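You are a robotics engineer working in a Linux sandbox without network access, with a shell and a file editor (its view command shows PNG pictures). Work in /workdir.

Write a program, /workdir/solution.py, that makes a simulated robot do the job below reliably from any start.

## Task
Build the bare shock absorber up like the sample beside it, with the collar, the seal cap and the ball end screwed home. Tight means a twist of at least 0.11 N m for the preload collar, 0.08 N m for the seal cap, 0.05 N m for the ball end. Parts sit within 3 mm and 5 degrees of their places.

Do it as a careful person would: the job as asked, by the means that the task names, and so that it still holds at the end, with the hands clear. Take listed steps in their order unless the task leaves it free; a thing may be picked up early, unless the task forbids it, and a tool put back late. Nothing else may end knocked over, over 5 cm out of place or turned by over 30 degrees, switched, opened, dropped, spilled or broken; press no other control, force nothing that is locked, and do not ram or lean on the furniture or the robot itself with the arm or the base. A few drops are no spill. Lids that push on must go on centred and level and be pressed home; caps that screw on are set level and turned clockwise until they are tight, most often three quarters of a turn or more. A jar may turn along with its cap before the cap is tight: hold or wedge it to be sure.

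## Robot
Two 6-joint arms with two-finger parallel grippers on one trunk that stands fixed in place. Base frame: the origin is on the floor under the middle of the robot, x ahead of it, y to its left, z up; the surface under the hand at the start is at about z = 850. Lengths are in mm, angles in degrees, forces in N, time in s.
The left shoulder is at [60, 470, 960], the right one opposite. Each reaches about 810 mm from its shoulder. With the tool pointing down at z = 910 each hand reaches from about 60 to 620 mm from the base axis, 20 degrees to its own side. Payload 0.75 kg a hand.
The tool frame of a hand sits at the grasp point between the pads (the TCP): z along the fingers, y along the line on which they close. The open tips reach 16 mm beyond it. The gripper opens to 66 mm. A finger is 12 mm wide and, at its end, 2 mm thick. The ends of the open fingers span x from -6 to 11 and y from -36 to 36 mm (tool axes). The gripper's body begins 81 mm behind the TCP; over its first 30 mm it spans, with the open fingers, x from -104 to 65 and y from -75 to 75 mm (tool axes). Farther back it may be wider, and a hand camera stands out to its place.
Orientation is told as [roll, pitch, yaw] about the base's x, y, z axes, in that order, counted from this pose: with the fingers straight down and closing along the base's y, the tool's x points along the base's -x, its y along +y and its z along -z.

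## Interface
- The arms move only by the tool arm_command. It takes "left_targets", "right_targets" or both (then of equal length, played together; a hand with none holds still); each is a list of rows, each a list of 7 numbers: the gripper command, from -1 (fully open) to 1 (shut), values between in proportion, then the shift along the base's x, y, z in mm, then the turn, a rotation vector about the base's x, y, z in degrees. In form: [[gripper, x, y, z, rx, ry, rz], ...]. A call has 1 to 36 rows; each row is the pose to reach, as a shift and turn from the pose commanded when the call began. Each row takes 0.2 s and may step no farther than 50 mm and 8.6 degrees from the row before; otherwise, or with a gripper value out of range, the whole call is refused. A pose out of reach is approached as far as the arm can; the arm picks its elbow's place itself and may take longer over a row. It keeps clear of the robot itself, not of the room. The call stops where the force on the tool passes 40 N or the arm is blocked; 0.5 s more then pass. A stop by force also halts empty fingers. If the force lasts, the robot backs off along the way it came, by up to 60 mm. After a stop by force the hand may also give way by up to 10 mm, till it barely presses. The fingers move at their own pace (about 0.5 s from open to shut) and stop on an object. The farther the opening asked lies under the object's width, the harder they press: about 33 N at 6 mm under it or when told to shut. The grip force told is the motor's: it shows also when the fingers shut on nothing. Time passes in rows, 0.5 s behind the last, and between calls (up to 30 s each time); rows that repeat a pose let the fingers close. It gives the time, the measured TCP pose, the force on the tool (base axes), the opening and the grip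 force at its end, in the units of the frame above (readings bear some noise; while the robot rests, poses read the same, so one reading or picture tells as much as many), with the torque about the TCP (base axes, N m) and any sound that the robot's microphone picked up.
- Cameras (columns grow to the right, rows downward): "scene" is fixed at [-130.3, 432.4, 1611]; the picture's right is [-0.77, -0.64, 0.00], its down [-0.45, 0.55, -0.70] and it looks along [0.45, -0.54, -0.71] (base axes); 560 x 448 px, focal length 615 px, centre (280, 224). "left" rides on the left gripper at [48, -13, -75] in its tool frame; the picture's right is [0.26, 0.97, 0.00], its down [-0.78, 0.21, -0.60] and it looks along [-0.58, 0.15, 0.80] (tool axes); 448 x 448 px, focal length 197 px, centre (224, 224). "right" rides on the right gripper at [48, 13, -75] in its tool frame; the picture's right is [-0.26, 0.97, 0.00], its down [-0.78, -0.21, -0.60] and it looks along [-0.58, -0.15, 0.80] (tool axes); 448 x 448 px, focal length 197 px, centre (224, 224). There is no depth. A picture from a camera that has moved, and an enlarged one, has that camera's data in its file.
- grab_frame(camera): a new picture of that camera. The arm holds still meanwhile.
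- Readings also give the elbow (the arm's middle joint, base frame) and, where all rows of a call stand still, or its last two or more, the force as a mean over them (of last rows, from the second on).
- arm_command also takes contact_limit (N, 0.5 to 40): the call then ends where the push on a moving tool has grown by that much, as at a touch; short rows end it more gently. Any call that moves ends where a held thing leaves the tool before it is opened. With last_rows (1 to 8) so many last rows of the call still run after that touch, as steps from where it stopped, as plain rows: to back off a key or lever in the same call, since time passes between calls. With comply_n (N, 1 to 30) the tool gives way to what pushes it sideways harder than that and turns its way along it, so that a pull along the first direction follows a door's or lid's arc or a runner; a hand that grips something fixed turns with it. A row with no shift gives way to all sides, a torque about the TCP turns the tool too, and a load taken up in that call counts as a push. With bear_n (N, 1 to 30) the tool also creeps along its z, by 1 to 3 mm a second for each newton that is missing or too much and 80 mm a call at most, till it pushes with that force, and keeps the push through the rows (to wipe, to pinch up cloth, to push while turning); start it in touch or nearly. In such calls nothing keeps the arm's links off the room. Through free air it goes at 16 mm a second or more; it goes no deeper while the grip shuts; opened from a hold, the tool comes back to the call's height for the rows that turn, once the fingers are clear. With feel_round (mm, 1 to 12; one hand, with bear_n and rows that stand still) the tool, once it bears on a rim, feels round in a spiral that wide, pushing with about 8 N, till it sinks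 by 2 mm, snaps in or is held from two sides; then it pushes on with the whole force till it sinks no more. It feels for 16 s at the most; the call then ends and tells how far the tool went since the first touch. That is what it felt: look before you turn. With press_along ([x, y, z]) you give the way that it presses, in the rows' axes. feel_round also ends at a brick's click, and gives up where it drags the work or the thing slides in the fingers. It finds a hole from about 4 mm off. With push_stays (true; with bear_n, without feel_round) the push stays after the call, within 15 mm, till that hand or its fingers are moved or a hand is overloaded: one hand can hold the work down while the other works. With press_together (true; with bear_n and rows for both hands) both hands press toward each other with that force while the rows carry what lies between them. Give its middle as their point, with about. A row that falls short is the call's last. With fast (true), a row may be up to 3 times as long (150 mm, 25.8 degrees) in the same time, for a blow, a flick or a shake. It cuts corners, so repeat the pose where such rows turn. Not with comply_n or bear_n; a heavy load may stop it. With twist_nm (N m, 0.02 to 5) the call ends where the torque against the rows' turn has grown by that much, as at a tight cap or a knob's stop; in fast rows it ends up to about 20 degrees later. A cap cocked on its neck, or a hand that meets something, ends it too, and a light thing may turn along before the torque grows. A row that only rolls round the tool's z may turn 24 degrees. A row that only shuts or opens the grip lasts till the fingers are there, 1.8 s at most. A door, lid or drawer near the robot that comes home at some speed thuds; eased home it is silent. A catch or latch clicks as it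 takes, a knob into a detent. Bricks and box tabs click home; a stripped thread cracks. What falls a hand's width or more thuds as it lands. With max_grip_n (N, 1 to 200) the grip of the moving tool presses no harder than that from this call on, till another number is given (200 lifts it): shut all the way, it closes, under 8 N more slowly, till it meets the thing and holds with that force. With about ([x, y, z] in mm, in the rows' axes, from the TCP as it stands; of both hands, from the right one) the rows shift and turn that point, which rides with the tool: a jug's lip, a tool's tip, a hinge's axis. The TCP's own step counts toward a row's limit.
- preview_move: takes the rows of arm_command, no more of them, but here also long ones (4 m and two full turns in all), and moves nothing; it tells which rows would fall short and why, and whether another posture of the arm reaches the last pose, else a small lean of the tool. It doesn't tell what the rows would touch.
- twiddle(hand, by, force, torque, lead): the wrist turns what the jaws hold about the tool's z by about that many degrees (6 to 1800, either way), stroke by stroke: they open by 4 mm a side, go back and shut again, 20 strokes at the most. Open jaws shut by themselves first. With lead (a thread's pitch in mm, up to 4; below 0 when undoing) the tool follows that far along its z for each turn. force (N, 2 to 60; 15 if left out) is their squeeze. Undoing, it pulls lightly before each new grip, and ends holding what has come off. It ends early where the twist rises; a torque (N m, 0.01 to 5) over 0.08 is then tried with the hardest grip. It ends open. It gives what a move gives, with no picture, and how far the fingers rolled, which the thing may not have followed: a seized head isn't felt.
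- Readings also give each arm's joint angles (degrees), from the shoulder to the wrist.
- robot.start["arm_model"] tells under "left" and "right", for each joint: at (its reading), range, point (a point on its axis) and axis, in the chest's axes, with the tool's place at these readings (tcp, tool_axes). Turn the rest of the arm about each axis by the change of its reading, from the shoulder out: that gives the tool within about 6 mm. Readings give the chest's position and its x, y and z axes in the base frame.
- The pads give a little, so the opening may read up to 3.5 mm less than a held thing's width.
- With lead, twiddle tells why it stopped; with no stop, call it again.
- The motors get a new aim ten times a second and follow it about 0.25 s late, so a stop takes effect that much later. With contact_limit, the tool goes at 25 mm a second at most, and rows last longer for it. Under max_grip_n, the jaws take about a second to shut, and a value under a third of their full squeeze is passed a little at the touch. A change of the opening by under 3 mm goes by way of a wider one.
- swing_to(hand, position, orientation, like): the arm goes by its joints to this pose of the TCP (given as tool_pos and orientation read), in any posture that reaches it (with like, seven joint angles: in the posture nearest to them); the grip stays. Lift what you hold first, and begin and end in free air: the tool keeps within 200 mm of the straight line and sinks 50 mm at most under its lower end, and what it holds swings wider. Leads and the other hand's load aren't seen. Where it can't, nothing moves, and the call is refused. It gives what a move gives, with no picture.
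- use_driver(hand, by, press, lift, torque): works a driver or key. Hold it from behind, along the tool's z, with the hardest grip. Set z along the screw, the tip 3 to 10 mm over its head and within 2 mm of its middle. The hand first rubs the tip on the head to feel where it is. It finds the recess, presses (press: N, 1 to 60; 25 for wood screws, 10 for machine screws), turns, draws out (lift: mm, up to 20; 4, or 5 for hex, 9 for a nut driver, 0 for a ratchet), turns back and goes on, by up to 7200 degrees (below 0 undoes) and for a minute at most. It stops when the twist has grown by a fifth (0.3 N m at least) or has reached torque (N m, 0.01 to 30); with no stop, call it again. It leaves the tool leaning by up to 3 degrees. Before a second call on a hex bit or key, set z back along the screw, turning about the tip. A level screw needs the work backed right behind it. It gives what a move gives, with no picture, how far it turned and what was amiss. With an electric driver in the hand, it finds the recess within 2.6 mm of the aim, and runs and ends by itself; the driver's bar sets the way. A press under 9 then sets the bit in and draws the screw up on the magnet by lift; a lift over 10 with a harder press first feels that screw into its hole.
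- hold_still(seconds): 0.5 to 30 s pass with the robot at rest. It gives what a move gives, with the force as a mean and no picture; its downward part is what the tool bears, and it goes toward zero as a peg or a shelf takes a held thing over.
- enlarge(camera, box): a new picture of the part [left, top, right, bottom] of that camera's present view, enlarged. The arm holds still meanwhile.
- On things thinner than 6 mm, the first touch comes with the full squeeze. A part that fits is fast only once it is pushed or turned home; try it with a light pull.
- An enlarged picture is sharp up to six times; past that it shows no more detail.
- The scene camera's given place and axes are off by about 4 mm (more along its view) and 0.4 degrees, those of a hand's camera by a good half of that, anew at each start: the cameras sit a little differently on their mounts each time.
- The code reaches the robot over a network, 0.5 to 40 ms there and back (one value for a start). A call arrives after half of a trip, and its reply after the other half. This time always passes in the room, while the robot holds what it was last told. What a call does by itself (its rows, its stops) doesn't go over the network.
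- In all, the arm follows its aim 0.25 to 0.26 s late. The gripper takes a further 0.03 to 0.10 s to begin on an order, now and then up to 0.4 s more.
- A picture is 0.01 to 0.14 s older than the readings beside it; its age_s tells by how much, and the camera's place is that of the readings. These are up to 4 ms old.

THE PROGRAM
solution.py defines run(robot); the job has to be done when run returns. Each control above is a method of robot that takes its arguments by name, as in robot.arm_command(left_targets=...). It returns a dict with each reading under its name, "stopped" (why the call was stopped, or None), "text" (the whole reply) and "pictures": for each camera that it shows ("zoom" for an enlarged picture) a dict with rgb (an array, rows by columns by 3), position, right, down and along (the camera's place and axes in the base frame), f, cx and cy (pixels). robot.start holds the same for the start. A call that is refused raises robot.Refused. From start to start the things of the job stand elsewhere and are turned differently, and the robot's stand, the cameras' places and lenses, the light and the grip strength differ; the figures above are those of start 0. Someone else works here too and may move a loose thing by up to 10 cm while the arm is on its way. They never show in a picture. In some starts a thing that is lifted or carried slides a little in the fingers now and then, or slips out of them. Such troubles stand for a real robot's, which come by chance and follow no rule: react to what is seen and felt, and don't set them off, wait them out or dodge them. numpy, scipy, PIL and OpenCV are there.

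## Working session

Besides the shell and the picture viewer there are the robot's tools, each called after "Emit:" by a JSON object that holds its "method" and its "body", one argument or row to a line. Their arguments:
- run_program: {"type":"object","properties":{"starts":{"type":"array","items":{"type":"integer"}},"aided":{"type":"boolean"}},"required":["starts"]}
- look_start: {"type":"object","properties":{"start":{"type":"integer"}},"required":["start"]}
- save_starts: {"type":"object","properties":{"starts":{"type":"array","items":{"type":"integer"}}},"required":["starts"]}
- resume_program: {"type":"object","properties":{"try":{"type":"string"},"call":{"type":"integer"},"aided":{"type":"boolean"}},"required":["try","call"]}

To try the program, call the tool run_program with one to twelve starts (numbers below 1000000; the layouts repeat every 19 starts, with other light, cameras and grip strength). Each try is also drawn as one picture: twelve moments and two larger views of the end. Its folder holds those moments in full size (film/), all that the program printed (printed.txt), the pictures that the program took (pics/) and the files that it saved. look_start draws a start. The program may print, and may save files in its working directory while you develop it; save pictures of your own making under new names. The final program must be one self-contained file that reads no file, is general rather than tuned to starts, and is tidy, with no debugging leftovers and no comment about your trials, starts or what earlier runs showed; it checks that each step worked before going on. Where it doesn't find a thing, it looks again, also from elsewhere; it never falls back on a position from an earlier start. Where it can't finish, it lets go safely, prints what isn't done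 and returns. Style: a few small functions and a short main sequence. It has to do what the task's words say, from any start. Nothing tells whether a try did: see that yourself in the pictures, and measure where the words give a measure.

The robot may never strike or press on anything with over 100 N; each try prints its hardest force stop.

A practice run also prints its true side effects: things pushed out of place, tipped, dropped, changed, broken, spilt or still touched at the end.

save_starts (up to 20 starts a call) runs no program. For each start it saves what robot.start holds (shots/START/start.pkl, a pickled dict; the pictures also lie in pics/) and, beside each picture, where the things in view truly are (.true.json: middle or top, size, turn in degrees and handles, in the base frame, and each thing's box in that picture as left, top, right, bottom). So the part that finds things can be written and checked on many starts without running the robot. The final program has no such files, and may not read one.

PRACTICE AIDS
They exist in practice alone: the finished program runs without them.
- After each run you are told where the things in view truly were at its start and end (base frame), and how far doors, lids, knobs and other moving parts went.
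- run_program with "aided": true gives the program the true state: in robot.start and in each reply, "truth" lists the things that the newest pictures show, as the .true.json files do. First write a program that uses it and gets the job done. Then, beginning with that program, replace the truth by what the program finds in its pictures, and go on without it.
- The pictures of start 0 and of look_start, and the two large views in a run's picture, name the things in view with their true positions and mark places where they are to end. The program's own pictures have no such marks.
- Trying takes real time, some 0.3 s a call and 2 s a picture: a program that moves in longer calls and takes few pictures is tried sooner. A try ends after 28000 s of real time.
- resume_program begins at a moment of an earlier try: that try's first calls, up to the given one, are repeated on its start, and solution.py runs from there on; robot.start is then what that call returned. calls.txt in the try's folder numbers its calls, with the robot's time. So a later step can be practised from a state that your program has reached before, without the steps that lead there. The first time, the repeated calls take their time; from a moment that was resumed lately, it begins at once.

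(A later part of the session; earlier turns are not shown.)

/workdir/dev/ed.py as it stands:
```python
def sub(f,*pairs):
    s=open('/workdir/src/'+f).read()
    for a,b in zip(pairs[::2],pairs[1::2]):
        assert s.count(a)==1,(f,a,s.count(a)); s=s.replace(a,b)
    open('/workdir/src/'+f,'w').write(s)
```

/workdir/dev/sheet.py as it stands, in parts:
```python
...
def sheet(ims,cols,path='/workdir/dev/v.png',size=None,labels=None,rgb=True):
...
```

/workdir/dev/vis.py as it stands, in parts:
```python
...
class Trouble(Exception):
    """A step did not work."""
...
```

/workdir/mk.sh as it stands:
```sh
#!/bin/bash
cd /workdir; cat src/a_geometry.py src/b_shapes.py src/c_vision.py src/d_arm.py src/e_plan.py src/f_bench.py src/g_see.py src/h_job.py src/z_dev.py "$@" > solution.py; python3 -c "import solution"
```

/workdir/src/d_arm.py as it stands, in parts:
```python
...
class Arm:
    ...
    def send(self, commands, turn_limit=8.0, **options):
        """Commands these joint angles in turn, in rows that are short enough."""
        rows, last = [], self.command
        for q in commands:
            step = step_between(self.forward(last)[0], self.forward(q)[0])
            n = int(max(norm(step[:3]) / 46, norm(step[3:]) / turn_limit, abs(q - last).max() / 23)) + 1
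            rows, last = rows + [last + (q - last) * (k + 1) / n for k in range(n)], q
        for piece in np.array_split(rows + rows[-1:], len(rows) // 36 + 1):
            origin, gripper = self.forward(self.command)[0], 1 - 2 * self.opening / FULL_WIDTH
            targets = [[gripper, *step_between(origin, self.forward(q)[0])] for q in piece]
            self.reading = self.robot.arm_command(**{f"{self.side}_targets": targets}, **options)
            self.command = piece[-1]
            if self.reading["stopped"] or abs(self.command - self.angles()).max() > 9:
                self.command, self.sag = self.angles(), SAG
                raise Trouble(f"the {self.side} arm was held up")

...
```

```bash
cd /workdir; python3 - <<'E'
L=[l.split() for l in open('runs/027_start1011/calls.txt')]
prev=0;out=[]
for l in L:
    t=float(l[1]); 
    if int(l[0])>325: out.append(f"{l[0]}{l[3][0]}:{t-prev:.1f}" + (f"@{t:.0f}" if l[3][0]=='e' else ''))
    prev=t
print(' '.join(out))
E
cat dev/sheet.py | head -30
```

```text
326a:1.2 327a:0.9 328a:0.9 329a:1.1 330a:1.0 331a:0.9 332a:1.1 333a:6.0 334a:1.1 335e:0.0@429 336e:0.8@430 337a:2.7 338a:0.9 339e:0.0@434 340e:0.4@434 341e:4.1@438 342e:1.4@440 343a:4.2 344a:1.8 345e:0.0@446 346a:1.4 347a:1.0 348a:0.9 349a:0.9 350a:1.0 351a:0.9 352a:1.1 353a:2.5 354a:0.9 355a:2.4 356a:1.3 357e:0.0@460 358e:0.7@460 359a:3.7 360a:4.4 361e:0.0@469 362e:0.3@469 363a:3.7 364e:0.0@473 365a:5.5 366e:0.0@478 367a:4.5 368e:0.0@483 369a:3.7 370a:1.5 371e:0.0@488 372a:3.2 373e:0.0@491 374a:3.2 375a:3.7 376e:0.1@498 377a:4.0 378a:2.2 379e:0.0@504 380a:2.4 381a:3.5 382e:0.1@510 383a:3.7 384a:3.0 385e:0.0@517 386a:5.4 387e:0.0@522 388e:0.2@522 389a:3.0 390a:1.0 391e:0.0@526 392e:3.4@530 393e:1.2@531 394e:1.5@533 395a:3.4 396a:1.8 397e:0.0@538 398a:1.5 399a:0.9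 400a:0.9 401a:1.0 402a:0.9 403a:1.1 404a:3.2 405e:0.0@547 406e:0.7@548 407e:0.3@548 408a:1.7 409e:0.1@550 410e:0.2@550 411a:1.3 412a:0.9 413a:2.0 414a:1.7 415a:1.7 416a:1.8 417a:0.9 418a:2.3 419a:1.1 420e:0.1@564 421e:0.6@565 422a:2.9 423a:0.9 424e:0.0@568 425e:2.1@571 426e:2.4@573 427a:3.4 428a:1.4 429e:0.0@578 430a:2.8 431a:0.9 432a:0.9 433a:1.1 434a:3.2 435e:0.0@587 436e:1.0@588 437e:0.4@588 438a:5.1 439e:0.0@593 440e:0.5@594 441a:3.2 442a:1.0 443a:1.9 444a:1.5 445a:1.6 446a:1.5 447a:1.1 448a:2.4 449a:1.1 450e:0.0@609 451e:0.7@610 452a:5.3 453a:1.0 454e:0.0@616 455e:1.2@617 456e:1.0@618 457e:1.7@620 458a:5.0 459a:1.6 460e:0.0@626 461a:1.4 462a:1.0 463a:0.9 464a:0.9 465a:1.2 466a:4.4 467e:0.0@636 468e:1.3@638 469e:0.3@638 470a:1.6 471e:0.0@640 472e:0.3@640 473a:1.2 474a:1.0 475a:0.9 476a:0.9 477a:0.9 478a:1.0 479a:0.9 480a:1.9 481a:1.6 482a:1.1 483a:2.1 484a:1.2 485e:0.0@654 486e:0.7@655 487a:2.7 488a:0.9 489e:0.0@659 490e:0.9@660 491a:3.3 492a:1.5 493e:0.0@664 494a:2.4 495a:0.9 496a:0.9 497a:0.9 498a:1.0 499a:0.9 500a:0.9 501a:1.0 502a:0.9 503a:0.9 504a:1.0 505a:0.9 506a:0.9 507a:1.1 508a:3.2 509e:0.0@682 510e:0.7@683 511e:0.2@683 512a:2.4 513e:0.0@686 514e:0.2@686 515a:1.9 516a:0.9 517a:0.9 518a:1.0 519a:0.9 520a:0.9 521a:0.9 522a:1.0 523a:0.9 524a:0.9 525a:1.0 526a:0.9 527a:0.9 528a:0.9 529a:1.0 530a:0.9 531a:0.9 532a:1.8 533a:1.1 534a:2.3 535a:1.1 536e:0.1@709 537e:0.6@710 538a:7.2 539e:0.0@717 540a:1.8 541a:1.0 542a:0.9 543a:0.9 544a:0.9 545a:1.0 546a:0.9 547a:1.3 548a:1.0 549a:0.9 550a:0.9 551a:0.9 552a:1.0 553a:0.9 554a:0.9 555a:0.9 556a:1.0 557a:0.9 558a:1.0 559a:0.9 560a:1.0 561a:0.9 562a:0.9 563a:1.1 564a:3.6 565a:0.9 566a:1.0 567a:1.1 568a:0.9 569a:0.9 570a:1.0 571a:0.9 572a:0.9 573a:0.9 574a:1.1 575a:0.9 576a:0.9 577a:1.0 578a:0.9 579a:0.9 580a:0.9 581a:1.0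 582a:0.9 583a:1.1 584a:3.6 585a:0.9 586a:0.9 587a:1.3 588a:1.0 589a:1.0 590a:0.9 591a:1.0 592a:0.9 593a:0.9 594a:0.9 595a:1.0 596a:0.9 597a:0.9 598a:0.9 599a:1.0 600a:0.9 601a:0.9 602a:1.0 603a:1.1 604a:3.5 605a:0.9 606a:1.0 607a:0.9 608a:0.9 609a:1.3 610a:1.0 611a:0.9 612a:1.0 613a:0.9 614a:0.9 615a:0.9 616a:1.0 617a:0.9 618a:0.9 619a:0.9 620a:1.0 621a:0.9 622a:0.9 623a:0.9 624a:1.0 625a:1.1 626a:3.5 627a:1.0 628a:0.9 629a:1.3 630a:1.0 631a:0.9 632a:0.9 633a:0.9 634a:1.0 635a:0.9 636a:0.9 637a:1.0 638a:0.9 639a:0.9 640a:0.9 641a:1.0 642a:1.1 643a:2.9 644a:1.0 645a:1.1 646a:0.9 647a:0.9 648a:1.0 649a:0.9 650a:0.9 651a:0.9 652a:1.0 653a:1.1 654a:1.1 655a:1.0 656a:0.9 657a:0.9 658a:1.2 659a:1.1 660a:0.9 661a:1.0 662a:0.9 663a:1.1 664a:0.9 665a:1.0 666a:0.9 667a:1.1 668a:1.2 669a:0.9 670a:0.9 671a:1.1 672a:1.0 673a:0.9 674a:1.1 675a:1.0 676a:0.9 677a:1.1 678a:0.9 679a:1.0 680a:0.9 681a:0.9 682a:0.9 683a:1.0 684a:0.9 685a:1.1 686a:1.4 687a:0.9 688a:0.9 689a:1.1 690a:1.0 691a:0.9 692a:0.9 693a:0.9 694a:1.0 695a:0.9 696a:0.9 697a:1.2 698a:4.7 699a:1.1 700e:0.1@889 701e:0.6@890 702a:5.1 703a:1.3
import cv2,numpy as np
def sheet(ims,cols,path='/workdir/dev/v.png',size=None,labels=None,rgb=True):
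    out=[]
    for i,im in enumerate(ims):
        im=np.ascontiguousarray(im[:,:,::-1] if rgb else im)
        h,w=size or ims[0].shape[:2]
        if im.shape[:2]!=(h,w):
            k=min(h/im.shape[0],w/im.shape[1]); im=cv2.resize(im,(int(im.shape[1]*k),int(im.shape[0]*k)),interpolation=cv2.INTER_AREA if k<1 else cv2.INTER_CUBIC)
            c=np.zeros((h,w,3),np.uint8); c[:im.shape[0],:im.shape[1]]=im; im=c
        cv2.putText(im,str(labels[i] if labels else i),(3,14),0,0.5,(0,255,0),1); out.append(im)
    while len(out)%cols: out.append(np.zeros_like(out[0]))
    cv2.imwrite(path,np.vstack([np.hstack(out[i:i+cols]) for i in range(0,len(out),cols)]))
```

```bash
cd /workdir; cat > solution.py <<'E'
def run(robot):
    print(robot.start["text"])
    print(robot.start.get("stopped"))
    for t in robot.start.get("truth", []):
        print(t["name"], t["centre"], t.get("tilt"))
    robot.grab_frame(camera="left")
    robot.grab_frame(camera="scene")
E
cd dev; python3 - <<'E'
import glob,json,cv2
from sheet import sheet
fs=sorted(glob.glob('../runs/027_start1011/pics/*.png'))
print([f.split('/')[-1][:3] for f in fs])
E
```

```text
['000', '000', '000', '004', '005', '008', '009', '012', '015', '017', '018', '019', '020', '022', '023', '024', '027', '028', '032', '033', '034', '035', '036', '038', '042', '050', '051', '052', '054', '055', '066', '068', '070', '188', '189', '193', '194', '195', '196', '197', '198', '202', '210', '211', '213', '215', '216', '225', '226', '229', '230', '231', '232', '233', '234', '238', '244', '245', '246', '249', '250', '267', '268', '270', '375', '376', '379', '380', '381', '382', '385', '398', '399', '402', '403', '405', '408', '410', '413', '415', '418', '422', '425', '428', '430', '431', '434', '435', '436', '438', '441', '449', '450',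 '451', '453', '454', '465', '466', '469', '470', '471', '474', '480', '481', '482', '485', '486', '496', '497', '500', '501', '502', '503', '507', '514', '515', '516', '518', '519', '532', '533', '537', '538', '541', '557', '558', '559', '561', '562', '585', '586', '588', '753', '754']
```

Emit:
{"method": "resume_program", "body": {
  "try": "027_start1011",
  "call": 353,
  "aided": true
}}

```text
start 1011: the program ran to its end; ended at 455 s after 2 calls; force stops 0; side effects: none; picture: runs/028_start1011/film.png
truly, at the start (base frame, mm): bump stop middle [404.0, 86.0, 855.0], turned -111.0 degrees; spacer ring middle [320.0, 29.0, 854.0], turned -171.0 degrees; shock spring middle [308.0, -33.0, 882.0], turned 98.0 degrees; spring cup middle [409.0, 239.0, 856.0], turned 109.0 degrees; preload collar middle [454.0, 24.0, 854.0], turned 99.0 degrees; seal cap middle [453.0, 115.0, 856.0], turned -36.0 degrees; ball end middle [345.0, -75.0, 864.0], turned -67.0 degrees; steering wheel middle [516.0, 306.0, 1002.0], turned to 0.0 degrees (shut 0.0, open 35.0); truing lever middle [576.0, 53.0, 1005.0], turned to -0.0 degrees (shut 0.0, open 28.0); yellow-ringed spare front wheel middle [510.0, 200.0, 867.0], turned -90.0 degrees; truer switch middle [544.0, 104.0, 890.0], slid to 0.0 (shut 0.0, open 12.0); steering trim knob middle [557.0, 318.0, 1043.0], turned to -0.0 degrees (shut -90.0, open 90.0); truer arbor middle [583.0, 30.0, 920.0], turned to -0.0 degrees (shut 0.0, open 360.0); sanding block middle [540.0, -165.0, 865.0], turned 0.0 degrees; radio transmitter middle [560.0, 332.0, 966.0], turned -90.0 degrees; tyre truer middle [600.0, 30.0, 910.0], turned -90.0 degrees
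truly, at the end (base frame, mm): bump stop middle [408.0, 77.0, 855.0], turned -115.0 degrees; spacer ring middle [325.0, 130.0, 897.0], turned -130.0 degrees; shock spring middle [308.0, -33.0, 882.0], turned 98.0 degrees; spring cup middle [409.0, 239.0, 856.0], turned 109.0 degrees; preload collar middle [325.0, 130.0, 889.0], turned -139.0 degrees; seal cap middle [325.0, 130.0, 936.0], turned 73.0 degrees; ball end middle [345.0, -75.0, 864.0], turned -67.0 degrees; truing lever middle [576.0, 53.0, 1005.0], turned to -0.0 degrees (shut 0.0, open 28.0); truer switch middle [544.0, 104.0, 890.0], slid to 0.0 (shut 0.0, open 12.0); yellow-ringed spare front wheel middle [510.0, 200.0, 867.0], turned -90.0 degrees; steering wheel middle [516.0, 306.0, 1002.0], turned to 0.0 degrees (shut 0.0, open 35.0); truer arbor middle [583.0, 30.0, 920.0], turned to -0.0 degrees (shut 0.0, open 360.0); tyre truer middle [600.0, 30.0, 910.0], turned -90.0 degrees; radio transmitter middle [560.0, 332.0, 966.0], turned -90.0 degrees; dusting brush middle [620.0, -100.0, 858.0], turned 0.0 degrees; white-ringed spare front wheel middle [700.0, 210.0, 867.0], turned -90.0 degrees
truly, parts that move: steering wheel turns from 0 (shut) to 35 (open) degrees: 0 at the start, 0 to 0 on the way, 0 at the end; truing lever turns from 0 (shut) to 28 (open) degrees: -0 at the start, -0 to -0 on the way, -0 at the end; truer switch slides from 0 (shut) to 12 (open) mm: 0 at the start, 0 to 0 on the way, 0 at the end; steering trim knob turns from -90 (shut) to 90 (open) degrees: -0 at the start, -0 to -0 on the way, -0 at the end; truer arbor turns from 0 (shut) to 360 (open) degrees: -0 at the start, -0 to -0 on the way, -0 at the end
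clock: 455.2
left_tool_pos: [364.2, 110.6, 1041.5]
left_orientation: [-3.9, 1.4, -58.4]
left_force: [-5.9, 6.8, -3.3]
left_wrist_torque: [0.07, 0.04, 0.06]
left_width: 0.0
left_grip_force: 17.1
left_joint angles: [48.2, 24.8, 0.0, 58.8, 3.7, 98.5, -9.7]
left_elbow: [180.1, 335.9, 1207.1]
right_tool_pos: [277.3, -471.8, 1169.2]
right_orientation: [-0.1, -1.5, 0.3]
right_force: [0.2, 0.4, -0.9]
right_wrist_torque: [-0.01, -0.01, 0.0]
right_width: 66.1
right_grip_force: 0.0
right_joint angles: [-0.4, -23.8, 0.0, 92.2, -0.1, 110.2, -0.8]
right_elbow: [-7.1, -469.0, 1258.0]
left joints allow a turn about the tool's z of: [160.0, -180.0]
chest position: [0.1, 0.2, 959.9]
chest axes: [[1.0, 0.0001, 0.0], [-0.0001, 1.0, 0.0], [0.0, 0.0, 1.0]]
heard: thud
stopped in row 10 (left hand): the held thing left the tool; the commanded pose is now the measured one
stopped in row 10 (left hand): the held thing left the tool; the commanded pose is now the measured one
bump stop [408.0, 77.0, 855.0] 0
spacer ring [325.0, 130.0, 897.0] 0
shock spring [308.0, -33.0, 882.0] 0
spring cup [409.0, 239.0, 856.0] 0
preload collar [325.0, 130.0, 889.0] 0
seal cap [325.0, 130.0, 936.0] 0
ball end [345.0, -75.0, 864.0] 0
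truing lever [576.0, 53.0, 1005.0] None
truer switch [544.0, 104.0, 890.0] None
yellow-ringed spare front wheel [510.0, 200.0, 867.0] 0
steering wheel [516.0, 306.0, 1002.0] None
truer arbor [583.0, 30.0, 920.0] None
steering trim knob [557.0, 318.0, 1043.0] None
tyre truer [600.0, 30.0, 910.0] 0
radio transmitter [560.0, 332.0, 966.0] 0
sanding block [540.0, -165.0, 865.0] 0
```

```bash
cd /workdir; cp solution_027.py solution.py; cd dev; python3 - <<'E'
import glob,json,cv2
from sheet import sheet
ims=[];lab=[]
for s in (1000,1003,1008,1011):
    fs=sorted(glob.glob(f'../runs/027_start{s}/pics/*.png'))
    for f in fs[-2:]:
        ims.append(cv2.imread(f)); lab.append(f"{s} {f.split('/')[-1]}")
sheet(ims,4,size=(448,448),labels=lab,rgb=False)
E
```

```text
(no output)
```

View /workdir/dev/v.png

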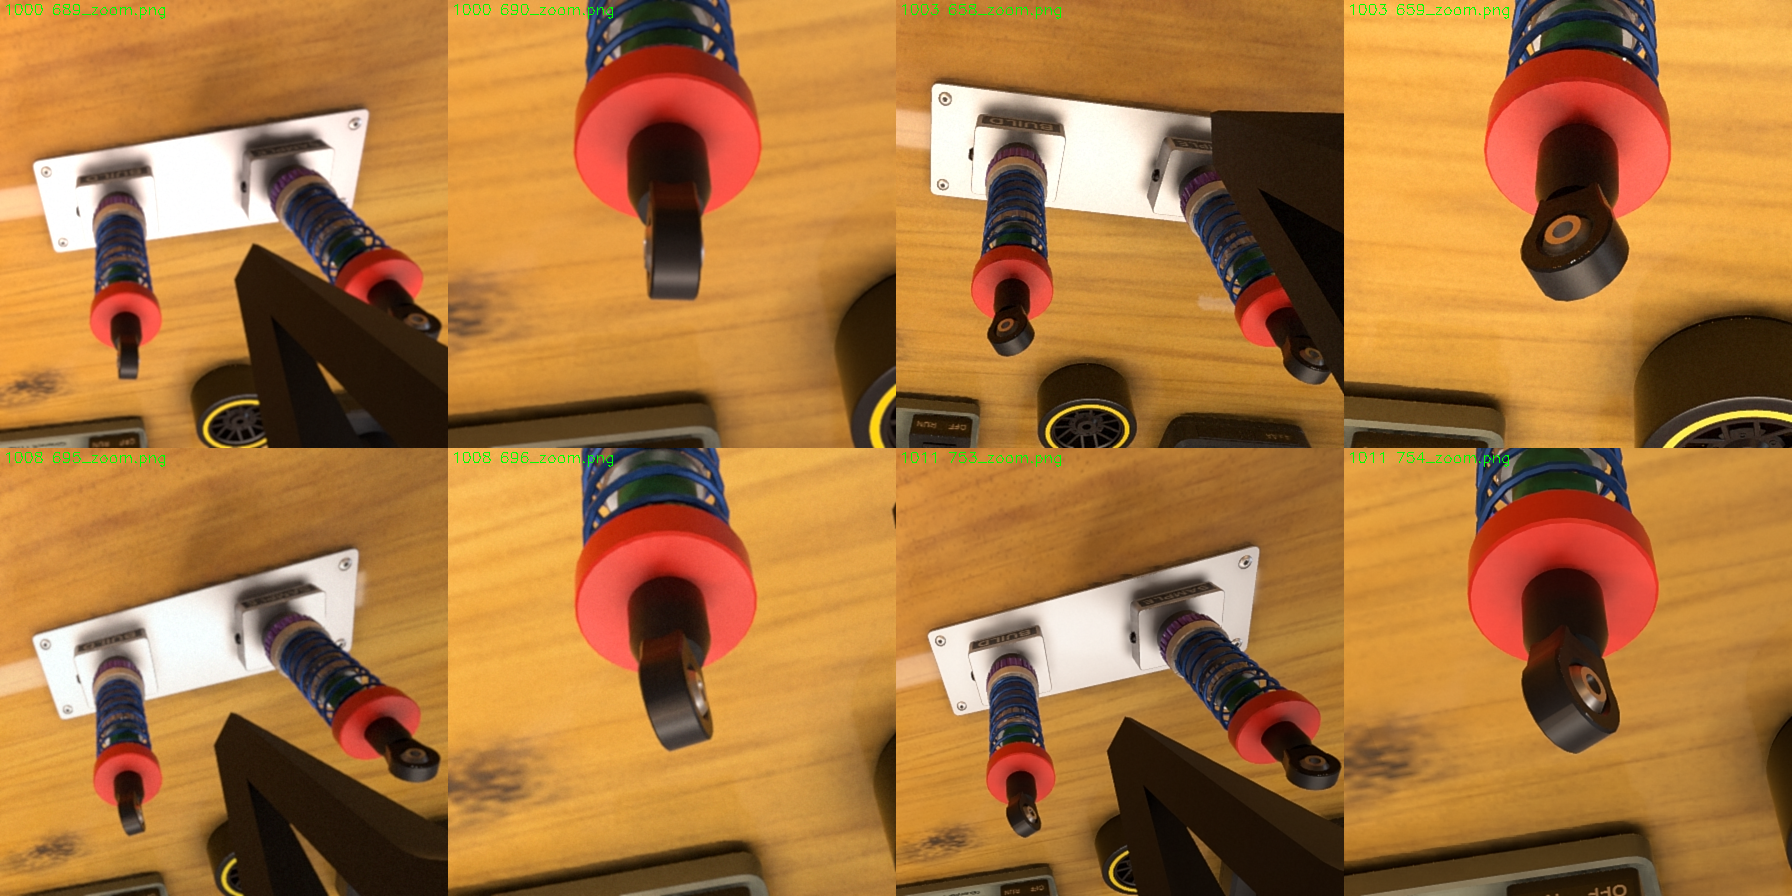

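```bash
cd /workdir; cat src/exp5.py; ls -d runs/023*; for d in runs/023*; do echo $d; cat $d/printed.txt | cut -c1-170; done | head -90
```

```text
def truth_pose(part):
    t=D.truth[part.name]; return t
def _run(robot):
    bench=Bench(robot); find_stand(bench); search(bench,PARTS)
    rng=np.random.default_rng(int(abs(robot.start['left_tool_pos'][0])*10))
    for part in PARTS:
        try:
            take(bench,part)
            arm=next((a for a in bench.arms if a.held),None)
            if arm is None: continue
            T=arm.tool(); h=rng.choice([30,80,165,165]); 
            arm.move(within_reach(arm,raised(T,h)))
            goal=within_reach(arm,pose([-10,10,0])@raised(T,h+5))
            arm.opening=2*part.radius+10; arm.held=None; arm.move(goal,pace=rng.choice([5,15])); robot.hold_still(seconds=2)
            bench.travel(arm,lookout(arm,T[:3,3]*[1,1,0]+[-20,0,TABLE],250)); arm.set_opening(66)
            robot.grab_frame(camera=arm.side); robot.grab_frame(camera='scene'); t=D.truth[part.name]
            c=np.array(t['centre']); print(part.name,'h',h,'moved %.0f'%norm(c[:2]-T[:2,3]),'z',c[2],'tilt',t['tilt'],'age %.0f'%(D.clock-t['at']))
            say('DROP',part.name,t)
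            if t['tilt']>20 and c[2]>840:
                for hh,sw,back in((200,0,25),(70,30,10),(70,-60,30)):
                    if hh==70 and norm(c[:2]-apply(bench.stand,[0,48,0])[:2])<170: hh=180
                    try: arm.move(lookout(arm,c*[1,1,0]+[-back,0,TABLE],max(hh,0),sw)) if hh>100 or all(norm(P[:2,3]-c[:2])>60 for P in bench.loose.values()) else None
                    except Trouble: continue
                    pic=arm.look(c+np.array([[-1,-1,0],[1,1,0],[-1,1,0],[1,-1,0]])*(part.height/2+16)); D.n+=1
                    cv2.imwrite(f't{D.n:03d}.jpg',pic['rgb'][:,:,::-1])
                    pickle.dump(dict(tag='lying '+part.name,stand=bench.stand,truth=dict(D.truth),side=arm.side,lens=arm.lens(),tool=arm.tool(),width=66.,pic={k:pic[k] for k in('rgb','position','right','down','along','f','cx','cy')}),open(f't{D.n:03d}.pkl','wb'))
        except Trouble as e: print(part.name,e)
runs/023_start228
runs/023_start229
runs/023_start231
runs/023_start234
runs/023_start236
runs/023_start237
runs/023_start228
preload collar h 30 moved 11 z 854.0 tilt 0 age 0
spacer ring h 165 moved 20 z 864.0 tilt 90 age 0
seal cap h 165 moved 10 z 856.0 tilt 0 age 0
bump stop h 30 moved 11 z 856.0 tilt 90 age 0
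shock spring h 165 moved 10 z 882.0 tilt 0 age 0
spring cup the spring cup does not show under the hand
ball end h 165 moved 12 z 864.0 tilt 0 age 0
runs/023_start229
preload collar h 30 moved 11 z 854.0 tilt 0 age 0
spacer ring the spacer ring does not show under the hand
seal cap h 30 moved 6 z 856.0 tilt 0 age 0
bump stop h 80 moved 4 z 855.0 tilt 0 age 0
shock spring h 30 moved 4 z 882.0 tilt 0 age 0
spring cup h 165 moved 4 z 856.0 tilt 0 age 0
ball end h 30 moved 4 z 864.0 tilt 0 age 0
runs/023_start231
preload collar h 80 moved 10 z 854.0 tilt 0 age 0
spacer ring h 165 moved 12 z 854.0 tilt 0 age 0
seal cap h 165 moved 40 z 856.0 tilt 180 age 0
bump stop h 30 moved 12 z 855.0 tilt 0 age 0
shock spring h 165 moved 121 z 845.0 tilt 90 age 0
spring cup h 30 moved 20 z 856.0 tilt 0 age 0
ball end h 80 moved 107 z 856.0 tilt 87 age 0
runs/023_start234
preload collar h 165 moved 11 z 854.0 tilt 0 age 0
spacer ring the spacer ring does not show under the hand
seal cap h 165 moved 8 z 856.0 tilt 0 age 0
bump stop h 165 moved 2 z 855.0 tilt 0 age 0
shock spring h 165 moved 63 z 863.0 tilt 90 age 0
spring cup h 165 moved 6 z 856.0 tilt 0 age 0
ball end h 30 moved 10 z 864.0 tilt 0 age 0
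runs/023_start236
preload collar h 30 moved 10 z 854.0 tilt 0 age 0
spacer ring h 80 moved 4 z 854.0 tilt 0 age 0
seal cap h 165 moved 14 z 860.0 tilt 90 age 0
bump stop the bump stop does not show under the hand
shock spring h 165 moved 80 z 863.0 tilt 90 age 0
spring cup h 30 moved 6 z 856.0 tilt 0 age 0
ball end h 165 moved 29 z 855.0 tilt 97 age 0
runs/023_start237
preload collar the preload collar does not show under the hand
spacer ring h 165 moved 14 z 854.0 tilt 0 age 0
seal cap h 30 moved 9 z 856.0 tilt 0 age 0
bump stop h 80 moved 4 z 855.0 tilt 0 age 0
shock spring h 80 moved 155 z 13.0 tilt 90 age 0
spring cup h 80 moved 6 z 856.0 tilt 0 age 0
ball end h 80 moved 10 z 864.0 tilt 0 age 0
```

```bash
cd /workdir/dev; cat ed.py; python3 - <<'E'
from ed import sub
sub('d_arm.py','''                raise Trouble(f"the {self.side} arm was held up")''','''                raise Trouble(self.reading["stopped"] or f"the {self.side} arm was held up")''')
E
cd ..; cat > src/exp6.py <<'E'

_gap=gap_to_seat; FAKED=set()
def gap_to_seat(bench,part):
    g=_gap(bench,part)
    if g is not None and not part.tight and part not in FAKED and int(abs(bench.robot.start['left_tool_pos'][0])*10)%2:
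        FAKED.add(part); return 4.0
    return g
E
./mk.sh src/exp6.py
```

```text
def sub(f,*pairs):
    s=open('/workdir/src/'+f).read()
    for a,b in zip(pairs[::2],pairs[1::2]):
        assert s.count(a)==1,(f,a,s.count(a)); s=s.replace(a,b)
    open('/workdir/src/'+f,'w').write(s)
```

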